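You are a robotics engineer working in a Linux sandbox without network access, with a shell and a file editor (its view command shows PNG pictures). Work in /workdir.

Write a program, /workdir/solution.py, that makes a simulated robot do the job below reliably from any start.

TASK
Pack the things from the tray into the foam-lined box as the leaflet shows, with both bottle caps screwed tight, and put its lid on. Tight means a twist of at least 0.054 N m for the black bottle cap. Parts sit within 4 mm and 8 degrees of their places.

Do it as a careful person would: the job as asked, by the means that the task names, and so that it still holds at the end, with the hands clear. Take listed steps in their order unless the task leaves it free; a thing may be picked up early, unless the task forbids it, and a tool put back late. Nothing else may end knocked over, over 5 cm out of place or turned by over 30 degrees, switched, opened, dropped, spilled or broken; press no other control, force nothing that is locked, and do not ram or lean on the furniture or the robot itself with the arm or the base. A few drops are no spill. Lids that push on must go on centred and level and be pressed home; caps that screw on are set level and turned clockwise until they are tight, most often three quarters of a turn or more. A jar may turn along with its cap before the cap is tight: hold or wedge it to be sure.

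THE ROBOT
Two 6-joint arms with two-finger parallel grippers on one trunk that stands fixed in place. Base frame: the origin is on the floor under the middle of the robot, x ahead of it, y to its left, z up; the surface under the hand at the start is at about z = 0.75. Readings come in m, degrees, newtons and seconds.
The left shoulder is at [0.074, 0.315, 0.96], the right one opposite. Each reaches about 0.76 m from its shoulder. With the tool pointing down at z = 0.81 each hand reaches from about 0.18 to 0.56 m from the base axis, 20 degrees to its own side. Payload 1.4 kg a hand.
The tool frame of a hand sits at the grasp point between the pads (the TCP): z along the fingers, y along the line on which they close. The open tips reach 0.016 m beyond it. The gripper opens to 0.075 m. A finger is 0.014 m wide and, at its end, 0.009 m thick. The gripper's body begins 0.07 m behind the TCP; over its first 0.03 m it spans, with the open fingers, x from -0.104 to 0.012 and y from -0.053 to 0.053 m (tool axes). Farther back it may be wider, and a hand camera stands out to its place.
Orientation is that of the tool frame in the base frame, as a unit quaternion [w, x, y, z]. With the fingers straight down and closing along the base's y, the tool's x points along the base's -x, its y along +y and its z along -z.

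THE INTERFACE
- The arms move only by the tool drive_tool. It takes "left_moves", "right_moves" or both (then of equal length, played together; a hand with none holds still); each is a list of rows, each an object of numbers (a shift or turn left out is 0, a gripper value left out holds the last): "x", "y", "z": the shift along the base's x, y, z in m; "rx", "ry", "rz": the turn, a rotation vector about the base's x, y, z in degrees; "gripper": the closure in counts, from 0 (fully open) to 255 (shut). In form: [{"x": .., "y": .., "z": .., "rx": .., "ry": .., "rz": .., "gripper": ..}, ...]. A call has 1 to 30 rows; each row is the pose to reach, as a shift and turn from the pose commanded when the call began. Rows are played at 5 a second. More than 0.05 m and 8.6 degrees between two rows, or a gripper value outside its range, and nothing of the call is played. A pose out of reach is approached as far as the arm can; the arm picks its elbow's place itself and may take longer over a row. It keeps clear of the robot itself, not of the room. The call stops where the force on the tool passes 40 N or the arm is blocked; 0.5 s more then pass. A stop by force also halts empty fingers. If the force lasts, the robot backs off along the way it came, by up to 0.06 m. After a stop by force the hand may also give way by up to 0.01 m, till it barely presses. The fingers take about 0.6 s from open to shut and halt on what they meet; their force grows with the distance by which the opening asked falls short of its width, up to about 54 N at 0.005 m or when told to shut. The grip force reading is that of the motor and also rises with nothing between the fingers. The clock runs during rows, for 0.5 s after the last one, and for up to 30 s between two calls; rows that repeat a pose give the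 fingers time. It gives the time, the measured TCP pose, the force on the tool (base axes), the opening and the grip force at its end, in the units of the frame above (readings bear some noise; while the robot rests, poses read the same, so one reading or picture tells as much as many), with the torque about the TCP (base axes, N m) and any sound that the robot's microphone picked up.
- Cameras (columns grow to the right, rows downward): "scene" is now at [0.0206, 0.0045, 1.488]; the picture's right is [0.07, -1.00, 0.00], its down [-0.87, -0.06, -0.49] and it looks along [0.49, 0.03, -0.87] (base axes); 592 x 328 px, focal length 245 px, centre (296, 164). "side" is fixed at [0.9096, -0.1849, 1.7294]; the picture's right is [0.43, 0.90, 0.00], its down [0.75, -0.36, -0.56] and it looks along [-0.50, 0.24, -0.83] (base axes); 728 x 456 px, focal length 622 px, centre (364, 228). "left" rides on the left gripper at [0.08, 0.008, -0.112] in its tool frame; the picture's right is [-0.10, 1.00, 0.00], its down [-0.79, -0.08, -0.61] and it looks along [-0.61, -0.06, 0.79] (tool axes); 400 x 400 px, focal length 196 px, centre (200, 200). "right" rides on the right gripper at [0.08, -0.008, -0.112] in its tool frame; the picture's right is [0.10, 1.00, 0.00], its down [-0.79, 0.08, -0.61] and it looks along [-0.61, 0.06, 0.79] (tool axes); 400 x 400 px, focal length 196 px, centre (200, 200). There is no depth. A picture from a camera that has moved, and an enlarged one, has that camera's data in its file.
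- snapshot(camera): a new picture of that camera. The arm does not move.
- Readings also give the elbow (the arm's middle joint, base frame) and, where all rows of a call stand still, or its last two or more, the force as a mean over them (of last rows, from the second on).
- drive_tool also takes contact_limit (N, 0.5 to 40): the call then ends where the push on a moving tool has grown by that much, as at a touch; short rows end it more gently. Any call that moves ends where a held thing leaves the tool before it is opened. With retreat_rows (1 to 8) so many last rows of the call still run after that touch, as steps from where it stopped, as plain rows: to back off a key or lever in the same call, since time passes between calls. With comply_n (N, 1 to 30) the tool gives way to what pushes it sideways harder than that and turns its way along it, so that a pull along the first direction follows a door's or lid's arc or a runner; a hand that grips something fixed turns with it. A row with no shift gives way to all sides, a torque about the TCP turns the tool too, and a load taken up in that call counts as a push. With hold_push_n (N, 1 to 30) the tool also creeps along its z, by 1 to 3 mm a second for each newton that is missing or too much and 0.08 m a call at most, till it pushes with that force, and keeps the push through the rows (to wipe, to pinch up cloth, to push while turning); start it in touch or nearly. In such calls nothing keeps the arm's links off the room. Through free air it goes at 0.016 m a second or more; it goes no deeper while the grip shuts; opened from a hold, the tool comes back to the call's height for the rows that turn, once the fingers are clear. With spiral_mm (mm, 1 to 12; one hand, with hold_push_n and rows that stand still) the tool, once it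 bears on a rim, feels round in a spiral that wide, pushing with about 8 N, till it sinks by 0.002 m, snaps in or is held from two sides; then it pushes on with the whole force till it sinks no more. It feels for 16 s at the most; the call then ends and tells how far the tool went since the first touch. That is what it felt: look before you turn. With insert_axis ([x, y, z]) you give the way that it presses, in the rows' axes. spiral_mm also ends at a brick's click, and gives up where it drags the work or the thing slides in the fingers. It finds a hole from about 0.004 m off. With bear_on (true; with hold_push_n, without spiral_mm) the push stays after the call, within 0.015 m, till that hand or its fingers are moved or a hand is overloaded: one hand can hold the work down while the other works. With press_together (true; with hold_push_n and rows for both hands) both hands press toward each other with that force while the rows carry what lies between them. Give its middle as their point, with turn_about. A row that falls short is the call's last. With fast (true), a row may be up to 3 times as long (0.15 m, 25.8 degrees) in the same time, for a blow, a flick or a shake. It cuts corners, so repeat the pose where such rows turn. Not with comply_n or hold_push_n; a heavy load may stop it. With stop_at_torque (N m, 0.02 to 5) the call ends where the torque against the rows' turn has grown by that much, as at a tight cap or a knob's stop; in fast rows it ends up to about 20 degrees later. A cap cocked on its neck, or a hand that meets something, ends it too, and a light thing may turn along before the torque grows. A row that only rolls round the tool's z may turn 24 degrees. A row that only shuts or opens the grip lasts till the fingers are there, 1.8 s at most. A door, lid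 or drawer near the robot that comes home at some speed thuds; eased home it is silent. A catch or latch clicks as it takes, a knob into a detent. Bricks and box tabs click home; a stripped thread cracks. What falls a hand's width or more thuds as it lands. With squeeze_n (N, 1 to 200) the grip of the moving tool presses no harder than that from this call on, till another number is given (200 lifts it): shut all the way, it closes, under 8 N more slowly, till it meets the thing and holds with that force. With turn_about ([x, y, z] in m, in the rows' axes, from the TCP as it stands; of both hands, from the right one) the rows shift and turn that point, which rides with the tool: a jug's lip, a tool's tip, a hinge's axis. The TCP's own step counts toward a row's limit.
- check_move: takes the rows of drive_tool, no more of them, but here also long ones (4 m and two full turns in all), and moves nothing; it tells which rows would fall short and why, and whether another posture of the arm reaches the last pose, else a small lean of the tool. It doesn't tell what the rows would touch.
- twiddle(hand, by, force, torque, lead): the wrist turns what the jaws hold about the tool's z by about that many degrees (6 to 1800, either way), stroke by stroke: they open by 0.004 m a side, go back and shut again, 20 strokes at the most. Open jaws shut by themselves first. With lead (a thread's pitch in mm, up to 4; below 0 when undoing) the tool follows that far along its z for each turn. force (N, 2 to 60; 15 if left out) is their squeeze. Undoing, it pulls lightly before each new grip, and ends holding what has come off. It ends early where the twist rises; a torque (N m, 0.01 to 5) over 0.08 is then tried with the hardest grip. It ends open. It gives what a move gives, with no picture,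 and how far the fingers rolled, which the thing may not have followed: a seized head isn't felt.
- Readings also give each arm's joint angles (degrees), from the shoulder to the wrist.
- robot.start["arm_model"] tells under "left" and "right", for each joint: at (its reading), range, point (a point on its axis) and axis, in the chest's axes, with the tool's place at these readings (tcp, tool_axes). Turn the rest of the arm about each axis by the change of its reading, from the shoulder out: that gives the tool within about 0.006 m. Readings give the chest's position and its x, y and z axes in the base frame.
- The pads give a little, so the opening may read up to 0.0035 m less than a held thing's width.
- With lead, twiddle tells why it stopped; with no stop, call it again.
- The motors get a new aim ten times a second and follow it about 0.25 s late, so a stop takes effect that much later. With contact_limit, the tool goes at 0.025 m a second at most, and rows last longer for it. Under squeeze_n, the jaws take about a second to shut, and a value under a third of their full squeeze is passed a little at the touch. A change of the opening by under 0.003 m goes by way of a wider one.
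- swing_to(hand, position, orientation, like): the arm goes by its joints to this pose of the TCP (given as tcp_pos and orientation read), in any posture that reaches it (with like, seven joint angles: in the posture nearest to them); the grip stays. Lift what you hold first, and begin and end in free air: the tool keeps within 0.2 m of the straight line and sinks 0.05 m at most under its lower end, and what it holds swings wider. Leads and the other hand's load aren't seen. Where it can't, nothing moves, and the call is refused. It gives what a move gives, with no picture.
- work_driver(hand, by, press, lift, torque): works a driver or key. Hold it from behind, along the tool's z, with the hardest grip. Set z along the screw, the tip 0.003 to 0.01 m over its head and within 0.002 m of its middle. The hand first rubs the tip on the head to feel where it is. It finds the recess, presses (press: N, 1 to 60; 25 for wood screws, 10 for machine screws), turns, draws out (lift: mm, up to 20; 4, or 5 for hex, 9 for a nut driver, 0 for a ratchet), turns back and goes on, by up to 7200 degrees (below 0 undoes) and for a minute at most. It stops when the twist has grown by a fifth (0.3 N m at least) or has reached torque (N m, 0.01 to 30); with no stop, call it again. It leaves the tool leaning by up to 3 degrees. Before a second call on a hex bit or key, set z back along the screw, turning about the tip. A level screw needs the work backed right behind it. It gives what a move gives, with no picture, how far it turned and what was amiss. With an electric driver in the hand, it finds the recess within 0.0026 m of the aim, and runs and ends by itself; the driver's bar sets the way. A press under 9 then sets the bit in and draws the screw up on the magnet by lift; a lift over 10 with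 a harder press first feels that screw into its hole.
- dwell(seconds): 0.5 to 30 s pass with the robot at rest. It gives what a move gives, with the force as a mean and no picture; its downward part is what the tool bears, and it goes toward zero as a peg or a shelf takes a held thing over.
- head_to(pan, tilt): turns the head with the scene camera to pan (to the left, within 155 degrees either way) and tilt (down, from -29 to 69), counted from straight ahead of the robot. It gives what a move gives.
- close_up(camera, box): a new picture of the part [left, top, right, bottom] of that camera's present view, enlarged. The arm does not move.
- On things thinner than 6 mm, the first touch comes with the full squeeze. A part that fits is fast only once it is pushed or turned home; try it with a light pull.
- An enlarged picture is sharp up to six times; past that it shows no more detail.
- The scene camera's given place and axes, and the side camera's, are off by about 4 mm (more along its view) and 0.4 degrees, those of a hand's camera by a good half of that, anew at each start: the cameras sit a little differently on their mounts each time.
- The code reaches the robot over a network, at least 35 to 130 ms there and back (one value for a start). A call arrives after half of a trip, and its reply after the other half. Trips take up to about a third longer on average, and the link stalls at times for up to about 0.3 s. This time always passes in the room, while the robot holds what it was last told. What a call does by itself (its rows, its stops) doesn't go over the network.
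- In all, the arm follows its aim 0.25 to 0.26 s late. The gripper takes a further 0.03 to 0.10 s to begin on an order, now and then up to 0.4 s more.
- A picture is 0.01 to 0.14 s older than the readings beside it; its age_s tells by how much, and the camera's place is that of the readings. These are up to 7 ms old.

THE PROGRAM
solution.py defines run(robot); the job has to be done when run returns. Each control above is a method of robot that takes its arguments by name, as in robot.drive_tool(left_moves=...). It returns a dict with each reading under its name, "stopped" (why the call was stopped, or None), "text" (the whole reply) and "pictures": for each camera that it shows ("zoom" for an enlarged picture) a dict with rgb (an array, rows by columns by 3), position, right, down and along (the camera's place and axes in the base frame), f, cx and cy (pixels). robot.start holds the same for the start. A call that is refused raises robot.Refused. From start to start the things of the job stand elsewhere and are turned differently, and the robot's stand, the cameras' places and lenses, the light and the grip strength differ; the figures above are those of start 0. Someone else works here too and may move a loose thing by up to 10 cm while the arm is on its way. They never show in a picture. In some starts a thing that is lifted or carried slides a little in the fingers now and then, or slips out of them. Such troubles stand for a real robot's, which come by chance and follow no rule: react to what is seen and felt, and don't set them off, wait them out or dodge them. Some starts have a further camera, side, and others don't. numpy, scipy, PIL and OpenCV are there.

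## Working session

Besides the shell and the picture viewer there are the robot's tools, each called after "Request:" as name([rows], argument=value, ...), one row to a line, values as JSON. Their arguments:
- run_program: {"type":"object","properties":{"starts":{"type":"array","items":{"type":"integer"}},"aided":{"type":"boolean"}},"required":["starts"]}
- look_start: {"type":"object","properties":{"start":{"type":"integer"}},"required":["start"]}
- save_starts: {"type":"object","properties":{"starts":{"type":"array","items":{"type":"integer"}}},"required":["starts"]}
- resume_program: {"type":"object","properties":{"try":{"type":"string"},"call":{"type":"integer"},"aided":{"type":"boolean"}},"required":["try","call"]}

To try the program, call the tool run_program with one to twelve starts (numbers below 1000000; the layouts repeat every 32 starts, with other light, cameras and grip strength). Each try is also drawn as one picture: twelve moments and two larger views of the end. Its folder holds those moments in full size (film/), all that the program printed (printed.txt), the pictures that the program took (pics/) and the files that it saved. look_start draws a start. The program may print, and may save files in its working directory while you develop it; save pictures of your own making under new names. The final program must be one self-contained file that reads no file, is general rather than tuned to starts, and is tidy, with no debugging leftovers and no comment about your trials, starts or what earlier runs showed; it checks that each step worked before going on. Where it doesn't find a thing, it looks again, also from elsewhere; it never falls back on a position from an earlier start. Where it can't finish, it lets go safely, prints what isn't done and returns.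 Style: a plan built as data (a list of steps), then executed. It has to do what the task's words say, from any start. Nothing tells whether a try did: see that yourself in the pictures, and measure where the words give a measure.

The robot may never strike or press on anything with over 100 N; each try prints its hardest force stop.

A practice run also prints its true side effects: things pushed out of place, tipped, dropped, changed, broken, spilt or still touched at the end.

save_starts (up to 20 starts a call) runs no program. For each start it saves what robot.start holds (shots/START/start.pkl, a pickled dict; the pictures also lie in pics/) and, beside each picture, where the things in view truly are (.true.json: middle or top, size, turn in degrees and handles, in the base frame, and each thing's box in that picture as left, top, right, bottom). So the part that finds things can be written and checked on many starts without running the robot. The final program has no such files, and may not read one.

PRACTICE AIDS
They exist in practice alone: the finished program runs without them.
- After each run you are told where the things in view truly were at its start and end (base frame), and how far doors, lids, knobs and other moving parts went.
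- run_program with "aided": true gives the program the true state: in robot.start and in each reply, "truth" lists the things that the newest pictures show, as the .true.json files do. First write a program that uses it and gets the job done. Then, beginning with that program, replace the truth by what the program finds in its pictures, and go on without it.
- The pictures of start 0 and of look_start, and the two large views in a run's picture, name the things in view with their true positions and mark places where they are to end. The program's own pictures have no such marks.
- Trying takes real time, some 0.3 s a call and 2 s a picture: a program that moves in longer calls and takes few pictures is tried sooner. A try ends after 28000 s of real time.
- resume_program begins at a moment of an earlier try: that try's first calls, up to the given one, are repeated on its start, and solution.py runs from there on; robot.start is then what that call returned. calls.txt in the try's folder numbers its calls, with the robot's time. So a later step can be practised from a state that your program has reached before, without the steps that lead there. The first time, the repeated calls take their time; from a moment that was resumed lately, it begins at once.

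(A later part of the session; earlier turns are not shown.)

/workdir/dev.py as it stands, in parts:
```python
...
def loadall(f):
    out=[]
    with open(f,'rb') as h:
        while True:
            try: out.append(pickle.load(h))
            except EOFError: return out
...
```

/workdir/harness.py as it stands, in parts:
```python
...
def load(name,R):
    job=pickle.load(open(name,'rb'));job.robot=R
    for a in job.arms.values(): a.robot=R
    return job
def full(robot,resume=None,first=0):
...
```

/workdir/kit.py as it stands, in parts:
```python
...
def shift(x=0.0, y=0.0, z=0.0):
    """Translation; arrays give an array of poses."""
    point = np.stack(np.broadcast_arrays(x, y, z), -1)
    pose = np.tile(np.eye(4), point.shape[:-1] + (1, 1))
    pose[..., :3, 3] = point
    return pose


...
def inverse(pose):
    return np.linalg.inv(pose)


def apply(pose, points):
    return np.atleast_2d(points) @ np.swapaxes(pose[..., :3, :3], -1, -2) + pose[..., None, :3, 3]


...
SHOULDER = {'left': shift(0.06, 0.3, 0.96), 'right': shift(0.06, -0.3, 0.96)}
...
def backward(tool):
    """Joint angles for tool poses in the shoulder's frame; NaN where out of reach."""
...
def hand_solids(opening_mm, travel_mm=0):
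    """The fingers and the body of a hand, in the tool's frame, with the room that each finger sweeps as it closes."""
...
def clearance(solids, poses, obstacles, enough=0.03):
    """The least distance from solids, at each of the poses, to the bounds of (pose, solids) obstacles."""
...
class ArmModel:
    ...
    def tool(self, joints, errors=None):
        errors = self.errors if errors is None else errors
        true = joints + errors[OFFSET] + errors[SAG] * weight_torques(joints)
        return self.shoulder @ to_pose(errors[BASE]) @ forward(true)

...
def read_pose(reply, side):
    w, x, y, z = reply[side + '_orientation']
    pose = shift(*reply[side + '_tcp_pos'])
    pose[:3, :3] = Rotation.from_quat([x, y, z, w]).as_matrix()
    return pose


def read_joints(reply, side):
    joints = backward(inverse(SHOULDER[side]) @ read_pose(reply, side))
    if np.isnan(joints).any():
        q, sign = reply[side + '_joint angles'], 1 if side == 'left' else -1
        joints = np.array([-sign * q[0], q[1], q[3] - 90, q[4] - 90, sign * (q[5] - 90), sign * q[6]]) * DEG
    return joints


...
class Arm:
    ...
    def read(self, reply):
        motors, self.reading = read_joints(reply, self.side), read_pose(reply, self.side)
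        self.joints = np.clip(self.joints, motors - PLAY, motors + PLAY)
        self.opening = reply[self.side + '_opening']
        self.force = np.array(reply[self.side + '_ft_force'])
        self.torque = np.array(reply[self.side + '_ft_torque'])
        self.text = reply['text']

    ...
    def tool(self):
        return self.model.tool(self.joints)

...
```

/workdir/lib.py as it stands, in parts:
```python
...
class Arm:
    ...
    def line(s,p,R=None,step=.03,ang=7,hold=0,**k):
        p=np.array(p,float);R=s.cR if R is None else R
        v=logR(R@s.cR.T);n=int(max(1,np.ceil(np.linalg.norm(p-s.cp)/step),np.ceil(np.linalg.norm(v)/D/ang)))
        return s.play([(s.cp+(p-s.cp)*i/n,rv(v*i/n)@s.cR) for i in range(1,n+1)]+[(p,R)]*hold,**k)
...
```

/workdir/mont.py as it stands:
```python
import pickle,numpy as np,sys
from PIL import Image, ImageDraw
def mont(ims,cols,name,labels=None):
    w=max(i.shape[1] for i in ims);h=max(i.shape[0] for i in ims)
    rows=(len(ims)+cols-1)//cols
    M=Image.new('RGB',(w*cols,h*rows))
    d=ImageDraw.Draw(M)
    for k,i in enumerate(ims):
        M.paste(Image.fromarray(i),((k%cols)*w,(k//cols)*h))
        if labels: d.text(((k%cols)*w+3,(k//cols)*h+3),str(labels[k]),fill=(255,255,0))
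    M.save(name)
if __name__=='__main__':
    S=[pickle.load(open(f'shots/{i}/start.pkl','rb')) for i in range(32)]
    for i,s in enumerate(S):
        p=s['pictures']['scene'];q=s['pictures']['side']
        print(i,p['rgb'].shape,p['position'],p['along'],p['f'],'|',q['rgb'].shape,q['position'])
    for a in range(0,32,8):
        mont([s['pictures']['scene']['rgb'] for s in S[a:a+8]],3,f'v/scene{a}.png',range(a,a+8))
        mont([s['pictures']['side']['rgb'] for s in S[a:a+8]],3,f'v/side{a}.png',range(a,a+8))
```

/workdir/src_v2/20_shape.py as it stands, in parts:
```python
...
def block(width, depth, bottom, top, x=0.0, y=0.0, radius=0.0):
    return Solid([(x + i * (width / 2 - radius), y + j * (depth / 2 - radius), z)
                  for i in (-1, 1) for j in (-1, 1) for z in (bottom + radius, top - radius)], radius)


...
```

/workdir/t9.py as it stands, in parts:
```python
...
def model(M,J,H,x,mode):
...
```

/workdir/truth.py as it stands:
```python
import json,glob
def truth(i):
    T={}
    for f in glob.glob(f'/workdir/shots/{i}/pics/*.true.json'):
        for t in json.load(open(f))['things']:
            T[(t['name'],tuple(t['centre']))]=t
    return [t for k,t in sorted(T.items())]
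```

Request:
run_program(starts=[113,108,110,107])

```text
start 113: the program ran to its end; ended at 39 s after 155 calls; force stops 0; side effects: none; picture: runs/033_start113/film.png
truly, at the start (base frame, m): foam-lined travel box middle [0.351, -0.06, 0.795], turned -89.0 degrees; brown bath oil bottle middle [0.377, 0.274, 0.785], turned 164.0 degrees; teal mouthwash bottle middle [0.444, 0.368, 0.785], turned 69.0 degrees; blue travel battery middle [0.523, 0.335, 0.787], turned -90.0 degrees; blue travel battery middle [0.523, 0.195, 0.787], turned -90.0 degrees; pink soap carton middle [0.316, 0.348, 0.782], turned 95.0 degrees; black travel adaptor middle [0.51, 0.481, 0.781], turned -1.0 degrees; white mat heater middle [0.615, 0.265, 0.786], turned -170.0 degrees; orange cube charger middle [0.395, 0.23, 0.782], turned -90.0 degrees; white cable reel middle [0.595, 0.147, 0.78], turned -174.0 degrees; red cable reel middle [0.31, 0.282, 0.784], turned 107.0 degrees; white shower gel tube middle [0.472, 0.275, 0.792], turned 176.0 degrees; green hand cream tube middle [0.357, 0.355, 0.792], turned 107.0 degrees; yellow plaster carton middle [0.465, 0.171, 0.779], turned -147.0 degrees; purple cotton bud carton middle [0.286, 0.171, 0.79], turned -4.0 degrees; beige thread carton middle [0.275, 0.355, 0.777], turned 95.0 degrees
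truly, at the end (base frame, m): foam-lined travel box middle [0.351, -0.06, 0.795], turned -89.0 degrees; brown bath oil bottle middle [0.377, 0.274, 0.785], turned 164.0 degrees; teal mouthwash bottle middle [0.444, 0.368, 0.785], turned 69.0 degrees; blue travel battery middle [0.523, 0.335, 0.787], turned -90.0 degrees; blue travel battery middle [0.523, 0.195, 0.787], turned -90.0 degrees; pink soap carton middle [0.316, 0.348, 0.782], turned 95.0 degrees; black travel adaptor middle [0.51, 0.481, 0.781], turned -1.0 degrees; white mat heater middle [0.615, 0.265, 0.786], turned -170.0 degrees; orange cube charger middle [0.395, 0.23, 0.782], turned -90.0 degrees; white cable reel middle [0.595, 0.147, 0.78], turned -174.0 degrees; red cable reel middle [0.31, 0.282, 0.784], turned 107.0 degrees; white shower gel tube middle [0.472, 0.275, 0.792], turned 176.0 degrees; green hand cream tube middle [0.357, 0.355, 0.792], turned 107.0 degrees; yellow plaster carton middle [0.465, 0.171, 0.779], turned -147.0 degrees; purple cotton bud carton middle [0.286, 0.171, 0.79], turned -4.0 degrees; beige thread carton middle [0.275, 0.355, 0.777], turned 95.0 degrees

start 108: the program ran to its end; ended at 32 s after 155 calls; force stops 0; side effects: none; picture: runs/033_start108/film.png
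truly, at the start (base frame, m): foam-lined travel box middle [0.318, -0.098, 0.795], turned -92.0 degrees; brown bath oil bottle middle [0.306, 0.089, 0.785], turned -85.0 degrees; teal mouthwash bottle middle [0.287, 0.242, 0.785], turned -33.0 degrees; blue travel battery middle [0.523, 0.285, 0.787], turned -90.0 degrees; blue travel battery middle [0.523, 0.145, 0.787], turned -90.0 degrees; pink soap carton middle [0.336, 0.248, 0.782], turned -102.0 degrees; black travel adaptor middle [0.479, 0.289, 0.785], turned -85.0 degrees; white mat heater middle [0.613, 0.166, 0.786], turned -32.0 degrees; orange cube charger middle [0.415, 0.263, 0.782], turned 178.0 degrees; white cable reel middle [0.453, 0.1, 0.784], turned 107.0 degrees; red cable reel middle [0.383, 0.307, 0.784], turned -27.0 degrees; white shower gel tube middle [0.245, 0.099, 0.792], turned -38.0 degrees; green hand cream tube middle [0.446, 0.212, 0.792], turned -57.0 degrees; yellow plaster carton middle [0.27, 0.156, 0.779], turned 149.0 degrees; purple cotton bud carton middle [0.404, 0.079, 0.79], turned -92.0 degrees; beige thread carton middle [0.431, 0.166, 0.777], turned -3.0 degrees
truly, at the end (base frame, m): foam-lined travel box middle [0.318, -0.098, 0.795], turned -92.0 degrees; brown bath oil bottle middle [0.306, 0.089, 0.785], turned -85.0 degrees; teal mouthwash bottle middle [0.287, 0.242, 0.785], turned -33.0 degrees; blue travel battery middle [0.523, 0.285, 0.787], turned -90.0 degrees; blue travel battery middle [0.523, 0.145, 0.787], turned -90.0 degrees; pink soap carton middle [0.336, 0.248, 0.782], turned -102.0 degrees; black travel adaptor middle [0.479, 0.289, 0.785], turned -85.0 degrees; white mat heater middle [0.613, 0.166, 0.786], turned -32.0 degrees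; orange cube charger middle [0.415, 0.263, 0.782], turned 178.0 degrees; white cable reel middle [0.453, 0.1, 0.784], turned 107.0 degrees; red cable reel middle [0.383, 0.307, 0.784], turned -27.0 degrees; white shower gel tube middle [0.245, 0.099, 0.792], turned -38.0 degrees; green hand cream tube middle [0.446, 0.212, 0.792], turned -57.0 degrees; yellow plaster carton middle [0.27, 0.156, 0.779], turned 149.0 degrees; purple cotton bud carton middle [0.404, 0.079, 0.79], turned -92.0 degrees; beige thread carton middle [0.431, 0.166, 0.777], turned -3.0 degrees

start 110: the program ran to its end; ended at 31 s after 155 calls; force stops 0; side effects: none; picture: runs/033_start110/film.png
truly, at the start (base frame, m): foam-lined travel box middle [0.314, -0.059, 0.795], turned -93.0 degrees; brown bath oil bottle middle [0.536, 0.223, 0.785], turned -95.0 degrees; teal mouthwash bottle middle [0.267, 0.298, 0.785], turned -90.0 degrees; blue travel battery middle [0.454, 0.432, 0.783], turned 177.0 degrees; blue travel battery middle [0.616, 0.154, 0.783], turned -101.0 degrees; pink soap carton middle [0.532, 0.336, 0.782], turned -38.0 degrees; black travel adaptor middle [0.459, 0.36, 0.785], turned -90.0 degrees; white mat heater middle [0.509, 0.285, 0.79], turned -8.0 degrees; orange cube charger middle [0.402, 0.249, 0.782], turned -106.0 degrees; white cable reel middle [0.459, 0.17, 0.784], turned -90.0 degrees; red cable reel middle [0.309, 0.154, 0.784], turned 31.0 degrees; white shower gel tube middle [0.364, 0.131, 0.792], turned -56.0 degrees; green hand cream tube middle [0.411, 0.36, 0.792], turned 23.0 degrees; yellow plaster carton middle [0.284, 0.398, 0.779], turned -4.0 degrees; purple cotton bud carton middle [0.409, 0.145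, 0.79], turned -6.0 degrees; beige thread carton middle [0.532, 0.159, 0.777], turned 92.0 degrees
truly, at the end (base frame, m): foam-lined travel box middle [0.314, -0.059, 0.795], turned -93.0 degrees; brown bath oil bottle middle [0.536, 0.223, 0.785], turned -95.0 degrees; teal mouthwash bottle middle [0.267, 0.298, 0.785], turned -90.0 degrees; blue travel battery middle [0.454, 0.432, 0.783], turned 177.0 degrees; blue travel battery middle [0.616, 0.154, 0.783], turned -101.0 degrees; pink soap carton middle [0.532, 0.336, 0.782], turned -38.0 degrees; black travel adaptor middle [0.459, 0.36, 0.785], turned -90.0 degrees; white mat heater middle [0.509, 0.285, 0.79], turned -8.0 degrees; orange cube charger middle [0.402, 0.249, 0.782], turned -106.0 degrees; white cable reel middle [0.459, 0.17, 0.784], turned -90.0 degrees; red cable reel middle [0.309, 0.154, 0.784], turned 31.0 degrees; white shower gel tube middle [0.364, 0.131, 0.792], turned -56.0 degrees; green hand cream tube middle [0.411, 0.36, 0.792], turned 23.0 degrees; yellow plaster carton middle [0.284, 0.398, 0.779], turned -4.0 degrees; purple cotton bud carton middle [0.409, 0.145, 0.79], turned -6.0 degrees; beige thread carton middle [0.532, 0.159, 0.777], turned 92.0 degrees

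start 107: the program ran to its end; ended at 37 s after 155 calls; force stops 0; side effects: none; picture: runs/033_start107/film.png
truly, at the start (base frame, m): foam-lined travel box middle [0.439, -0.205, 0.795], turned 93.0 degrees; brown bath oil bottle middle [0.352, 0.149, 0.785], turned -3.0 degrees; teal mouthwash bottle middle [0.415, 0.159, 0.785], turned 173.0 degrees; blue travel battery middle [0.623, 0.235, 0.787], turned -90.0 degrees; blue travel battery middle [0.623, 0.095, 0.787], turned -90.0 degrees; pink soap carton middle [0.495, 0.195, 0.782], turned -90.0 degrees; black travel adaptor middle [0.551, 0.205, 0.785], turned 51.0 degrees; white mat heater middle [0.711, 0.131, 0.786], turned 94.0 degrees; orange cube charger middle [0.495, 0.13, 0.782], turned -90.0 degrees; white cable reel middle [0.559, 0.07, 0.784], turned -90.0 degrees; red cable reel middle [0.527, 0.275, 0.784], turned -85.0 degrees; white shower gel tube middle [0.512, 0.078, 0.792], turned 24.0 degrees; green hand cream tube middle [0.431, 0.265, 0.792], turned -90.0 degrees; yellow plaster carton middle [0.353, 0.089, 0.779], turned -116.0 degrees; purple cotton bud carton middle [0.547, 0.144, 0.79], turned -110.0 degrees; beige thread carton middle [0.431, 0.198, 0.777], turned -90.0 degrees
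truly, at the end (base frame, m): foam-lined travel box middle [0.439, -0.205, 0.795], turned 93.0 degrees; brown bath oil bottle middle [0.352, 0.149, 0.785], turned -3.0 degrees; teal mouthwash bottle middle [0.415, 0.159, 0.785], turned 173.0 degrees; blue travel battery middle [0.623, 0.235, 0.787], turned -90.0 degrees; blue travel battery middle [0.623, 0.095, 0.787], turned -90.0 degrees; pink soap carton middle [0.495, 0.195, 0.782], turned -90.0 degrees; black travel adaptor middle [0.551, 0.205, 0.785], turned 51.0 degrees; white mat heater middle [0.711, 0.131, 0.786], turned 94.0 degrees; orange cube charger middle [0.495, 0.13, 0.782], turned -90.0 degrees; white cable reel middle [0.559, 0.07, 0.784], turned -90.0 degrees; red cable reel middle [0.527, 0.275, 0.784], turned -85.0 degrees; white shower gel tube middle [0.512, 0.078, 0.792], turned 24.0 degrees; green hand cream tube middle [0.431, 0.265, 0.792], turned -90.0 degrees; yellow plaster carton middle [0.353, 0.089, 0.779], turned -116.0 degrees; purple cotton bud carton middle [0.547, 0.144, 0.79], turned -110.0 degrees; beige thread carton middle [0.431, 0.198, 0.777], turned -90.0 degrees
```

```bash
cd /workdir && printf "import sys\nsys.path.insert(0,'/workdir')\nfrom harness import *\ndef run(robot): full(robot)\n" > solution.py; cat > t64.py <<'E'
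from dev import *
import glob,re,collections
B=[];free=[];why=collections.Counter()
for f in glob.glob('runs/033_start*/rays.pkl'):
    for side,a,b,t in pickle.load(open(f,'rb')):
        M=np.diag([1,1 if side=='left' else -1,1,1.])
        m=re.search(r"\(row (\d): (.*?); short by ([\d.]+) m and ([\d.]+)",t)
        why[(m.group(1),m.group(2)) if m else t[:40]]+=1
        if m and m.group(1)=='2' and 'body' in m.group(2): B.append((f[-12:-9],side,M@shift(float(m.group(3)))@b@M,float(m.group(4))))
        elif not m: free.append(M@b@M)
if __name__=='__main__':
    print(why)
    import matplotlib
E
python t64.py; python - <<'E'
from t64 import *
T=np.array([b[2] for b in B]);print(len(T),np.percentile([b[3] for b in B],[50,90,100]))
pts={'tcp':(0,0,0),'camera':(0.08,0.008,-0.112),'body back':(-0.09,0,-0.085),'wrist':(-0.044,0,-0.1663)}
im=np.full((900,1400,3),255,np.uint8)
for k,(n,p) in enumerate(pts.items()):
    P=apply(T,p)[:,0]
    for q,t in zip(P,T):
        c=int(np.clip((q[2]-0.8)/0.35,0,1)*255)
        cv2.circle(im,(int(k*350+q[0]*1000),int(560-q[1]*1000)),3,(c,0,255-c),-1)
    cv2.putText(im,n,(k*350+10,20),0,.6,(0,0,0))
    for x in range(0,350,50): cv2.line(im,(k*350+x,30),(k*350+x,880),(200,200,200) if x else (0,0,0))
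for y in range(60,900,100): cv2.line(im,(0,y),(1400,y),(200,200,200) if y!=560 else (0,0,0))
cv2.imwrite('v/a.png',im[...,::-1])
E
```

```text
Counter({('2', "the arm would meet the robot's body"): 423, 'every row is in reach': 177})
423 [0. 0. 0.]Traceback (most recent call last):
  File "/workdir/t64.py", line 13, in <module>
    import matplotlib
ModuleNotFoundError: No module named 'matplotlib'
```

View /workdir/v/a.png

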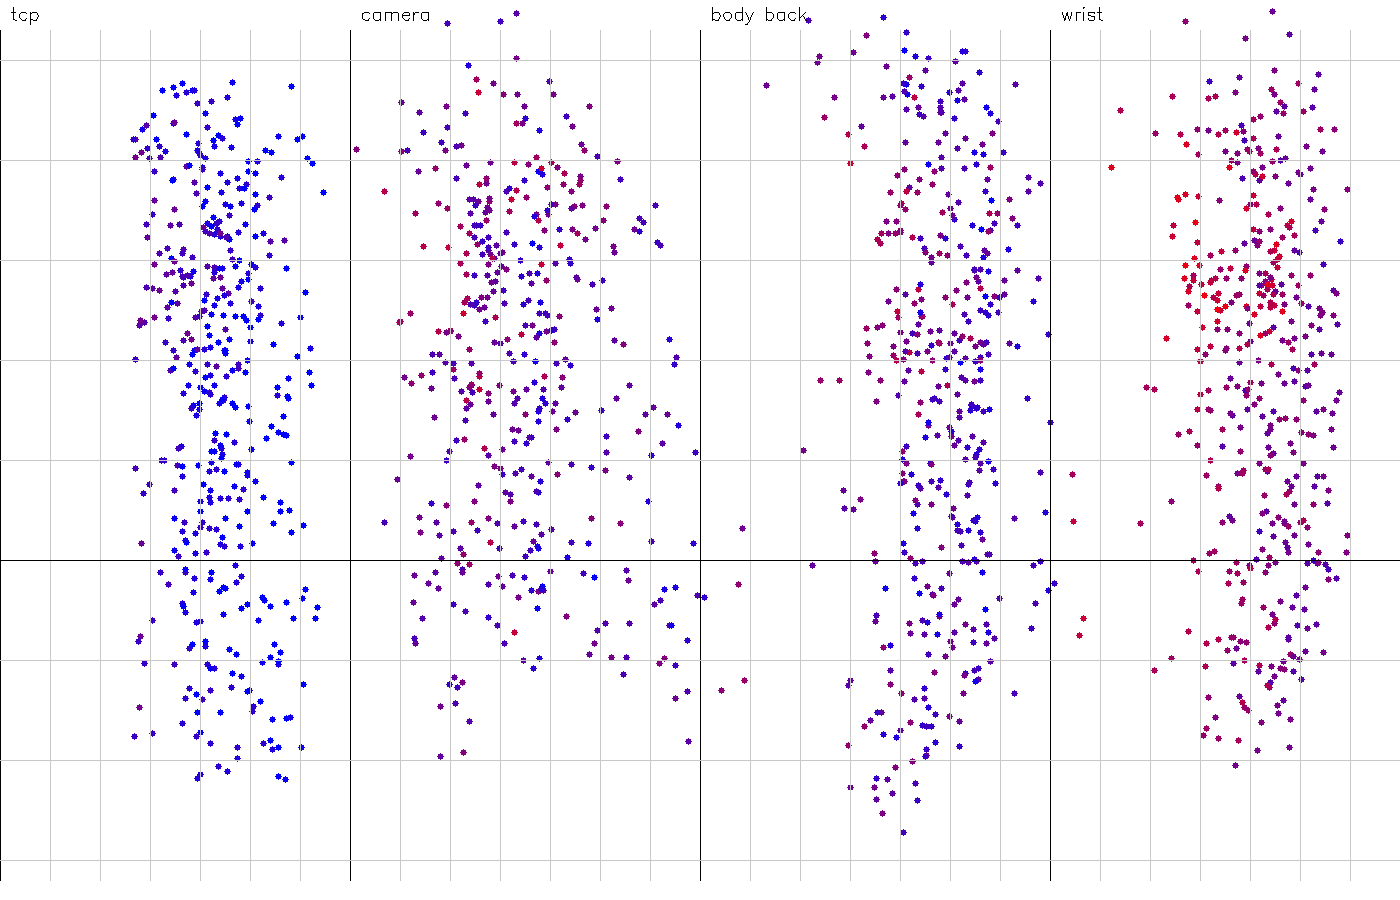

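```bash
cd /workdir && sed -i '/import matplotlib/d' t64.py && cat > t65.py <<'E'
from t64 import *
import harness
from scipy.optimize import least_squares
M=np.diag([1,-1,1,1.])
jobs={s:pickle.load(open(f'runs/031_start{s}/job4.pkl','rb')) for s in ('107','108','110','113')}
T=np.array([b[2] for b in B])
def true(b):
    m=jobs[b[0]].arms[b[1]].model;p=b[2] if b[1]=='left' else M@b[2]@M
    t=m.tool(backward(inverse(SHOULDER[b[1]])@p));return t if b[1]=='left' else M@t@M
TT=np.array([true(b) for b in B])
H=hand_solids(75)
C=np.vstack([s.corners for s in H])
if __name__=='__main__':
  for name,P in (('read',T),('true',TT)):
    pts=apply(P,C)
    im=np.full((700,1400,3),255,np.uint8)
    for k,(lo,hi) in enumerate(((-0.3,-0.12),(-0.12,0.15),(0.15,0.6))):
        for p in pts:
            for q in p:
                if lo<q[1]<hi and q[0]<0.22: cv2.circle(im,(int(k*460+q[0]*2000),int(650-(q[2]-0.72)*1500)),1,(0,0,0),-1)
        for x in range(0,460,100): cv2.line(im,(k*460+x,0),(k*460+x,700),(200,200,200) if x else (0,0,255))
    for z in np.arange(0.75,1.16,0.05): y=int(650-(z-0.72)*1500);cv2.line(im,(0,y),(1400,y),(200,200,200));cv2.putText(im,'%.2f'%z,(0,y),0,.4,(255,0,0))
    cv2.imwrite(f'v/{name}.png',im[...,::-1])
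  cv2.imwrite('v/a.png',np.vstack([cv2.imread('v/read.png'),cv2.imread('v/true.png')]))
E
python t65.py
```

```text
(no output)
```

View /workdir/v/a.png

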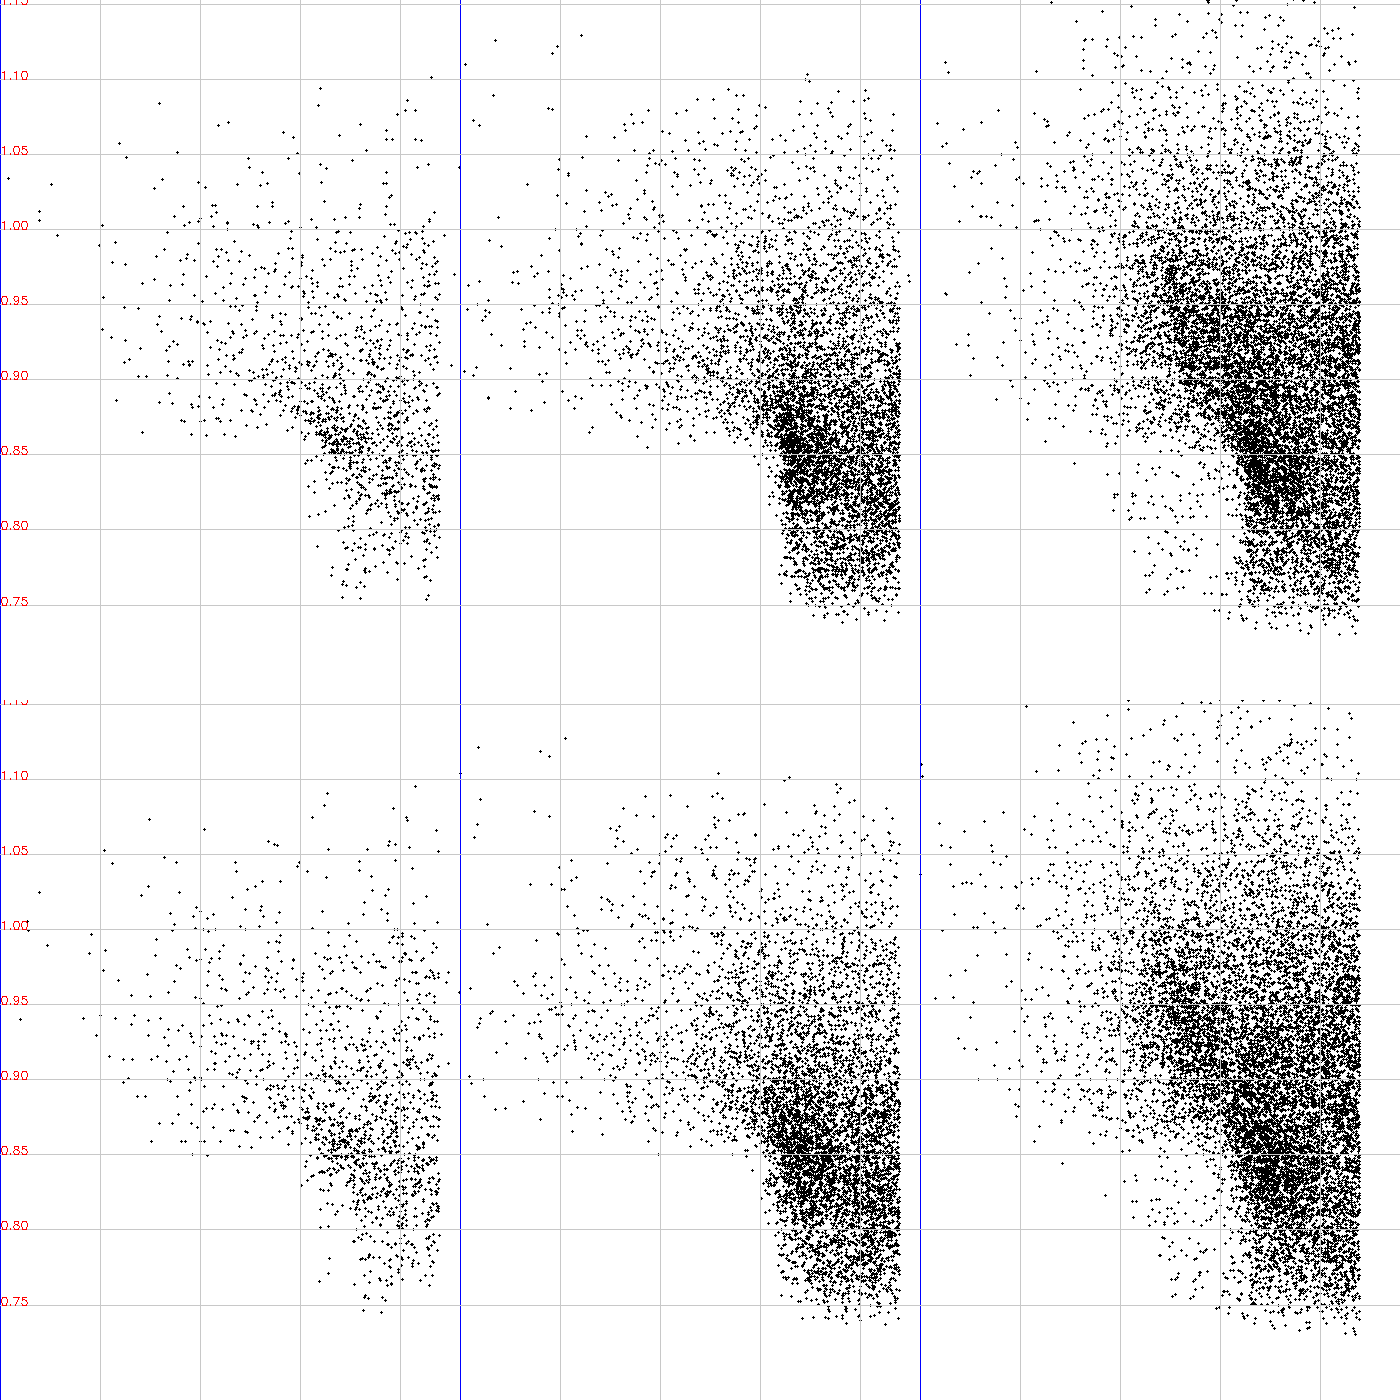

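```bash
cd /workdir && cat > t66.py <<'E'
from t65 import *
from scipy.optimize import minimize
def pts(x):
    fy,bx0,bx1,by,bz0,bz1,cx,cy,cz=x[:9]
    return np.array([(0,s*fy,0.016) for s in (-1,1)]+[(a,s*by,z) for a in (bx0,bx1) for s in (-1,1) for z in (bz0,)]+[(cx,s*cy,cz) for s in (-1,1)]+[(-0.044,0,bz1)])
def room(x,P):
    p=apply(P,pts(x));X1,Z1,Y1,R,Z2,sx=x[9:15]
    d=np.stack([p[...,0]-X1,p[...,2]-Z1,abs(p[...,1])-Y1],-1)
    beam=np.linalg.norm(np.maximum(d,0),axis=-1)+np.minimum(d.max(-1),0)
    cyl=np.hypot(p[...,0]-sx,abs(p[...,1])-0.3)-R
    return np.minimum(beam,cyl).min(-1),np.minimum(beam,cyl).argmin(-1),(beam.min(-1)<cyl.min(-1))
x0=np.array([0.046,-0.104,0.012,0.06,-0.07,-0.17,0.1,0.02,-0.115,0.15,0.85,0.4,0.06,1.0,0.06])
r=least_squares(lambda x:np.r_[room(x,T)[0],0.1*(x-x0)],x0,loss='soft_l1',f_scale=0.003)
print(r.x.round(3));d,i,b=room(r.x,T);print(np.percentile(d,[0,5,25,50,75,95,100])*1000,np.bincount(i),b.mean())
print('free',np.percentile(room(r.x,np.array(free))[0],[0,5,25,50])*1000)
for k in np.argsort(-d)[:22]: print(round(d[k]*1000,1),i[k],b[k],T[k][:3,3],(backward(inverse(SHOULDER['left'])@T[k])/DEG).round(0),apply(T[k],(0.08,0,-0.112))[0])
E
python t66.py
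```

```text
[ 0.045 -0.087 -0.001  0.061 -0.053 -0.183  0.086  0.016 -0.123  0.173  0.874  0.437  0.037  1.     0.099]
[-31.333 -11.57   -3.651  -0.169   3.833  13.335  42.734] [82 75 57  8 62 49 42 39  9] 0.7966903073286052
free [-28.262  -9.853   3.105  15.839]
42.7 0 True [ 0.139 -0.148  0.955] [-95.  17.  16. -66.  28. -81.] [ 0.164 -0.066  1.063]
34.6 2 True [0.31  0.212 0.829] [ -52.   10.   69. -101.   41.  -76.] [0.256 0.256 0.948]
33.7 0 True [ 0.14  -0.077  0.947] [-94.  16.  13. -47.  30. -40.] [0.136 0.022 1.043]
29.9 7 False [0.225 0.23  0.914] [-25. -46.  61. -47.  10.  33.] [0.098 0.22  0.966]
27.9 0 True [0.141 0.016 0.943] [-98.  -3.  37. -52.  36. -39.] [0.13  0.116 1.037]
24.8 2 True [ 0.301 -0.188  0.822] [ -73.   45.    2.  -77.   18. -104.] [ 0.325 -0.131  0.945]
24.0 0 True [0.209 0.032 0.866] [-74.  16.  25. -37.  10. -87.] [0.268 0.044 0.99 ]
21.9 5 True [0.235 0.441 0.837] [ 31. -11.  59. -57.  25. 101.] [0.3   0.342 0.907]
20.4 1 True [0.237 0.382 0.836] [ 51.  34.  28. -24. -20.  49.] [0.275 0.4   0.967]
18.6 6 True [ 0.278 -0.102  0.78 ] [-73.  42.  13. -82.  29. -16.] [0.21  0.001 0.842]
18.3 2 True [ 0.293 -0.059  0.768] [ -61.   33.   47. -119.   -4. -109.] [0.343 0.022 0.867]
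18.2 7 False [0.197 0.457 0.88 ] [ 69. -24.  61. -60. -21.  15.] [0.135 0.357 0.952]
17.1 3 True [0.307 0.401 0.782] [  46.   15.   73. -111.  -23.   95.] [0.295 0.347 0.908]
16.9 0 True [0.209 0.089 0.849] [-58.  -1.  46. -61.  11.  24.] [0.112 0.145 0.928]
15.8 0 True [0.211 0.097 0.838] [-57.  14.  32. -35. -10. -99.] [0.309 0.123 0.93 ]
15.6 3 True [0.302 0.424 0.764] [  41.   19.   77. -127.   -8.   90.] [0.295 0.333 0.867]
15.0 5 True [0.21  0.166 0.855] [-53. -21.  62. -53.  28.  90.] [0.104 0.102 0.914]
14.8 8 False [0.226 0.323 0.91 ] [-15. -51.  65. -36.   7. -87.] [0.194 0.399 1.02 ]
14.7 2 True [0.289 0.05  0.798] [ -65.   20.   51. -101.   26.  -47.] [0.245 0.151 0.88 ]
14.5 0 True [0.202 0.391 0.882] [  3. -51.  73. -51.  19. -46.] [0.092 0.404 0.963]
14.2 0 True [0.195 0.189 0.866] [-33. -14.  53. -46.  -1.  21.] [0.107 0.215 0.968]
13.4 4 True [ 0.237 -0.187  0.865] [-78.  45. -17. -50.  14. -56.] [ 0.256 -0.093  0.963]
```

```bash
cd /workdir && cat > t67.py <<'E'
from t65 import *
F=np.array(free)
def room(x,P,K):
    c=x[:4*K].reshape(K,4);X1,Z1,Y1,R,sx,Z2=x[4*K:]
    cs=np.vstack([c,c*[1,-1,1,1]])
    p=apply(P,cs[:,:3])
    d=np.stack([p[...,0]-X1,p[...,2]-Z1,abs(p[...,1])-Y1],-1)
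    beam=np.linalg.norm(np.maximum(d,0),axis=-1)+np.minimum(d.max(-1),0)-cs[:,3]
    cyl=np.hypot(np.hypot(p[...,0]-sx,abs(p[...,1])-0.3),np.maximum(p[...,2]-Z2,0))-R-cs[:,3]
    return np.minimum(beam,cyl).min(-1),np.minimum(beam,cyl).argmin(-1)%K,(beam.min(-1)<cyl.min(-1))
if __name__=='__main__':
  rng=np.random.default_rng(0)
  for K,init in ((3,[(0,0.04,0,0.02),(-0.045,0.02,-0.08,0.06),(0.07,0,-0.12,0.04)]),(4,[(0,0.04,0,0.02),(-0.045,0.02,-0.08,0.06),(0.07,0,-0.12,0.04),(-0.044,0,-0.17,0.04)]),(5,[(0,0.04,0,0.02),(-0.07,0.04,-0.07,0.04),(-0.0,0.04,-0.07,0.04),(0.07,0,-0.12,0.04),(-0.044,0,-0.17,0.04)])):
    best=None
    for k in range(8):
        x0=np.r_[np.ravel(init),0.14,0.84,0.42,0.05,0.06,1.0]
        r=least_squares(lambda x:np.r_[room(x,T,K)[0],np.minimum(room(x,F,K)[0],0),0.05*(x-x0)],x0+rng.normal(0,0.008,len(x0)),loss='soft_l1',f_scale=0.003)
        if best is None or r.cost<best.cost: best=r
    print(K,best.x[:4*K].reshape(K,4).round(3).tolist(),best.x[4*K:].round(3));d,i,b=room(best.x,T,K);print(np.percentile(d,[0,5,25,50,75,95,100])*1000,np.bincount(i),b.mean())
  for k in np.argsort(-d)[:10]: print(round(d[k]*1000,1),i[k],b[k],T[k][:3,3],(backward(inverse(SHOULDER['left'])@T[k])/DEG).round(0),apply(T[k],(0.08,0,-0.112))[0])
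E
python t67.py
```

```text
3 [[-0.001, 0.041, -0.001, 0.034], [-0.043, 0.012, -0.068, 0.083], [0.101, -0.006, -0.115, 0.022]] [0.146 0.848 0.415 0.053 0.048 0.964]
[-16.726 -10.277  -3.541   0.077   4.046  10.754  42.087] [152 187  84] 0.7706855791962175
4 [[-0.014, 0.036, -0.029, 0.052], [-0.074, 0.047, -0.062, 0.043], [0.106, -0.012, -0.119, 0.014], [-0.043, -0.0, -0.105, 0.079]] [0.145 0.854 0.417 0.053 0.05  0.972]
[-16.349 -10.479  -3.413   0.077   3.83   10.087  43.626] [244  67  81  31] 0.7565011820330969
5 [[-0.003, 0.041, -0.003, 0.029], [-0.072, 0.039, -0.058, 0.044], [-0.008, 0.05, -0.054, 0.034], [0.096, 0.005, -0.118, 0.018], [-0.048, 0.0, -0.117, 0.068]] [0.151 0.854 0.42  0.051 0.06  0.971]
[-18.83   -7.799  -2.46    0.103   2.827   8.758  42.511] [148  69 106  82  18] 0.7588652482269503
42.5 0 True [ 0.14  -0.077  0.947] [-94.  16.  13. -47.  30. -40.] [0.136 0.022 1.043]
37.6 1 False [ 0.139 -0.148  0.955] [-95.  17.  16. -66.  28. -81.] [ 0.164 -0.066  1.063]
35.8 0 True [0.141 0.016 0.943] [-98.  -3.  37. -52.  36. -39.] [0.13  0.116 1.037]
19.3 3 False [0.14  0.239 0.958] [-25. -38.  44. -14. -10.  -9.] [0.069 0.307 1.054]
14.1 1 True [0.235 0.441 0.837] [ 31. -11.  59. -57.  25. 101.] [0.3   0.342 0.907]
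13.8 3 False [0.139 0.235 0.923] [-16. -16.  46. -16. -22. -29.] [0.115 0.321 1.028]
13.1 3 True [0.291 0.473 0.806] [  30.    2.   64. -103.   14.    6.] [0.198 0.38  0.845]
12.7 3 False [0.195 0.189 0.866] [-33. -14.  53. -46.  -1.  21.] [0.107 0.215 0.968]
12.2 3 False [0.225 0.23  0.914] [-25. -46.  61. -47.  10.  33.] [0.098 0.22  0.966]
12.0 0 True [0.146 0.272 0.902] [-26.   0.  44. -17.   7.  11.] [0.115 0.254 1.035]
```

```bash
cd /workdir && cat > t68.py <<'E'
from t67 import *
x=np.r_[np.ravel([[0,0.041,0,0.034],[-0.043,0.012,-0.068,0.083],[0.1,0,-0.115,0.022]]),0.146,0.848,0.415,0.053,0.048,0.964]
d,i,b=room(x,T,3);print(np.percentile(d,[0,5,25,50,75,95,100])*1000)
for run in sorted(glob.glob('runs/031_start*')+glob.glob('runs/029_start*')):
    R=loadall(run+'/rec.pkl');out=[]
    for n,name,k,r in R:
        for side in ('left','right'):
            if side+'_moves' in k:
                p=read_pose(r,side);p=p if side=='left' else M@p@M
                d,i,b=room(x,p[None],3)
                if "robot's body" in r['text']: print('  BODY',run[-3:],n,round(d[0]*1000,1),i,b,r[side+'_opening'])
                else: out.append((round(d[0]*1000,1),n,int(i[0]),bool(b[0])))
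    print(run,sorted(out)[:6])
E
python t68.py | cut -c1-250
```

```text
[-18.647  -9.632  -3.661   0.044   4.607  12.789  41.203]
runs/029_start103 [(np.float64(31.7), 174, 0, True), (np.float64(62.1), 518, 2, True), (np.float64(62.1), 520, 2, True), (np.float64(63.3), 194, 0, True), (np.float64(71.9), 402, 1, True), (np.float64(72.6), 163, 0, True)]
runs/029_start104 [(np.float64(65.3), 214, 2, False), (np.float64(66.4), 329, 2, False), (np.float64(74.1), 327, 1, True), (np.float64(75.3), 212, 1, True), (np.float64(78.1), 148, 1, True), (np.float64(78.3), 150, 1, True)]
runs/029_start105 [(np.float64(41.8), 357, 2, False), (np.float64(43.0), 240, 2, False), (np.float64(69.0), 23, 2, True), (np.float64(71.7), 236, 0, True), (np.float64(72.5), 103, 2, True), (np.float64(72.7), 131, 1, True)]
runs/029_start106 [(np.float64(45.7), 382, 2, False), (np.float64(46.7), 259, 2, False), (np.float64(66.3), 23, 2, True), (np.float64(68.2), 353, 1, True), (np.float64(70.7), 230, 1, True), (np.float64(75.5), 94, 1, True)]
runs/031_start107 [(np.float64(32.4), 838, 2, True), (np.float64(33.1), 836, 2, True), (np.float64(34.1), 837, 2, True), (np.float64(34.5), 129, 2, True), (np.float64(34.9), 127, 2, True), (np.float64(36.7), 126, 2, True)]
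  BODY 108 224 -1.6 [2] [ True] 0.0289
  BODY 108 225 -2.9 [2] [ True] 0.0289
  BODY 108 226 -2.9 [2] [ True] 0.0289
  BODY 108 227 -2.9 [2] [ True] 0.0289
  BODY 108 228 -2.9 [2] [ True] 0.0289
  BODY 108 229 -2.9 [2] [ True] 0.0289
  BODY 108 230 -2.9 [2] [ True] 0.0289
  BODY 108 231 -2.9 [2] [ True] 0.0289
  BODY 108 571 -14.1 [1] [ True] 0.0261
runs/031_start108 [(np.float64(-4.0), 568, 1, True), (np.float64(-3.3), 233, 2, True), (np.float64(-0.8), 569, 1, True), (np.float64(-0.7), 567, 1, True), (np.float64(1.9), 572, 1, True), (np.float64(16.4), 221, 2, False)]
runs/031_start109 [(np.float64(17.7), 155, 1, True), (np.float64(18.2), 157, 1, True), (np.float64(22.7), 158, 1, True), (np.float64(23.3), 153, 1, True), (np.float64(36.6), 539, 2, False), (np.float64(42.4), 246, 1, True)]
  BODY 110 740 -5.0 [1] [ True] 0.0279
runs/031_start110 [(np.float64(2.8), 724, 2, True), (np.float64(3.2), 723, 2, True), (np.float64(6.3), 736, 1, True), (np.float64(6.3), 738, 1, True), (np.float64(6.5), 733, 1, True), (np.float64(6.6), 734, 1, True)]
runs/031_start111 [(np.float64(39.0), 945, 1, True), (np.float64(39.2), 946, 1, True), (np.float64(39.4), 948, 1, True), (np.float64(43.5), 108, 2, True), (np.float64(43.9), 109, 2, True), (np.float64(44.7), 949, 1, True)]
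runs/031_start112 [(np.float64(67.5), 707, 1, True), (np.float64(69.0), 734, 0, True), (np.float64(69.2), 733, 0, True), (np.float64(70.3), 1163, 0, True), (np.float64(70.8), 907, 0, True), (np.float64(72.0), 1169, 0, True)]
  BODY 113 145 9.4 [2] [False] 0.0288
  BODY 113 193 11.6 [2] [False] 0.0289
  BODY 113 236 11.5 [2] [False] 0.0289
  BODY 113 283 10.5 [2] [False] 0.0292
  BODY 113 330 9.4 [2] [False] 0.0289
  BODY 113 381 10.4 [2] [False] 0.029
  BODY 113 429 11.3 [2] [False] 0.029
runs/031_start113 [(np.float64(32.0), 202, 2, False), (np.float64(32.2), 343, 2, False), (np.float64(53.9), 155, 2, False), (np.float64(54.8), 293, 2, False), (np.float64(54.9), 154, 2, False), (np.float64(56.2), 292, 2, False)]
runs/031_start114 [(np.float64(25.7), 228, 2, True), (np.float64(26.4), 633, 1, True), (np.float64(26.5), 631, 1, True), (np.float64(26.7), 630, 1, True), (np.float64(27.3), 227, 2, True), (np.float64(28.1), 558, 0, True)]
```

```bash
cd /workdir && cat src/20_shape.py | sed -n 1,99p | grep -n "def \|class " ; grep -n "def block" -A12 src/20_shape.py; cat > t69.py <<'E'
from t65 import *
def robot(X1,Z1,R): return [(np.eye(4),[block(2*X1,870,0,Z1),*(block(2*R,120,0,1040,x=50,y=y) for y in (-300,300))])]
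def depth(H,P,ob):
    return clearance(H,P,ob,0.06)
stops=[]
for run in sorted(glob.glob('runs/031_start*')):
    R=loadall(run+'/rec.pkl')
    for n,name,k,r in R:
        for side in ('left','right'):
            if side+'_moves' in k and "robot's body" in r['text'] and n not in range(226,232):
                stops.append((run[-3:],n,jobs[run[-3:]].arms[side].model.tool(read_joints(r,side)),r[side+'_opening']))
ob=robot(100,800,30)
for ob in (robot(160,860,70),robot(160,860,80),robot(165,865,75)):
    d=depth(hand_solids(75),TT,ob);print(np.percentile(d,[0,5,25,50,75,95,100])*1000)
    print([(a,n,round(depth(hand_solids(round(o*1000)),p,ob)[0]*1000)) for a,n,p,o in stops])
E
python t69.py
```

```text
3:class Solid:
6:    def __init__(self, corners, radius=0.0):
15:    def edges(self):
24:    def hides(self, points, eye, margin):
35:def block(width, depth, bottom, top, x=0.0, y=0.0, radius=0.0):
40:def oblong(width, depth, z, x=0.0, y=0.0):
44:def ring(diameter, z, x=0.0, y=0.0, sides=24):
49:def drum(diameter, bottom, top, radius=0.0):
53:def outline(corners):
60:def labels(width, bottom, top, depth):
67:class Shape:
70:    def __init__(self, solids, marks=(), spacing=2.0, bare=True):
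86:    def contour(self, eye):
35:def block(width, depth, bottom, top, x=0.0, y=0.0, radius=0.0):
36-    return Solid([(x + i * (width / 2 - radius), y + j * (depth / 2 - radius), z)
37-                  for i in (-1, 1) for j in (-1, 1) for z in (bottom + radius, top - radius)], radius)
38-
39-
40-def oblong(width, depth, z, x=0.0, y=0.0):
41-    return [(x + i * width / 2, y + j * depth / 2, z) for i, j in ((-1, -1), (1, -1), (1, 1), (-1, 1))]
42-
43-
44-def ring(diameter, z, x=0.0, y=0.0, sides=24):
45-    return [(x + diameter / 2 * np.cos(a), y + diameter / 2 * np.sin(a), z)
46-            for a in (np.arange(sides) + 0.5) * 2 * np.pi / sides]
47-
[-37.083 -22.68   -4.984  -0.716   4.251  11.982  44.841]
[('108', 224, -1), ('108', 225, -1), ('108', 571, 3), ('110', 740, 2), ('113', 145, -2), ('113', 193, 2), ('113', 236, 1), ('113', 283, 0), ('113', 330, -1), ('113', 381, 0), ('113', 429, 1)]
[-47.083 -19.685  -5.493  -1.03    3.621  11.838  44.841]
[('108', 224, -11), ('108', 225, -1), ('108', 571, 3), ('110', 740, 2), ('113', 145, -12), ('113', 193, -8), ('113', 236, -9), ('113', 283, -10), ('113', 330, -11), ('113', 381, -10), ('113', 429, -9)]
[-42.083 -21.821  -7.321  -3.312  -0.294   6.835  39.841]
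[('108', 224, -4), ('108', 225, -6), ('108', 571, -2), ('110', 740, -3), ('113', 145, -7), ('113', 193, -3), ('113', 236, -4), ('113', 283, -5), ('113', 330, -6), ('113', 381, -5), ('113', 429, -4)]
```

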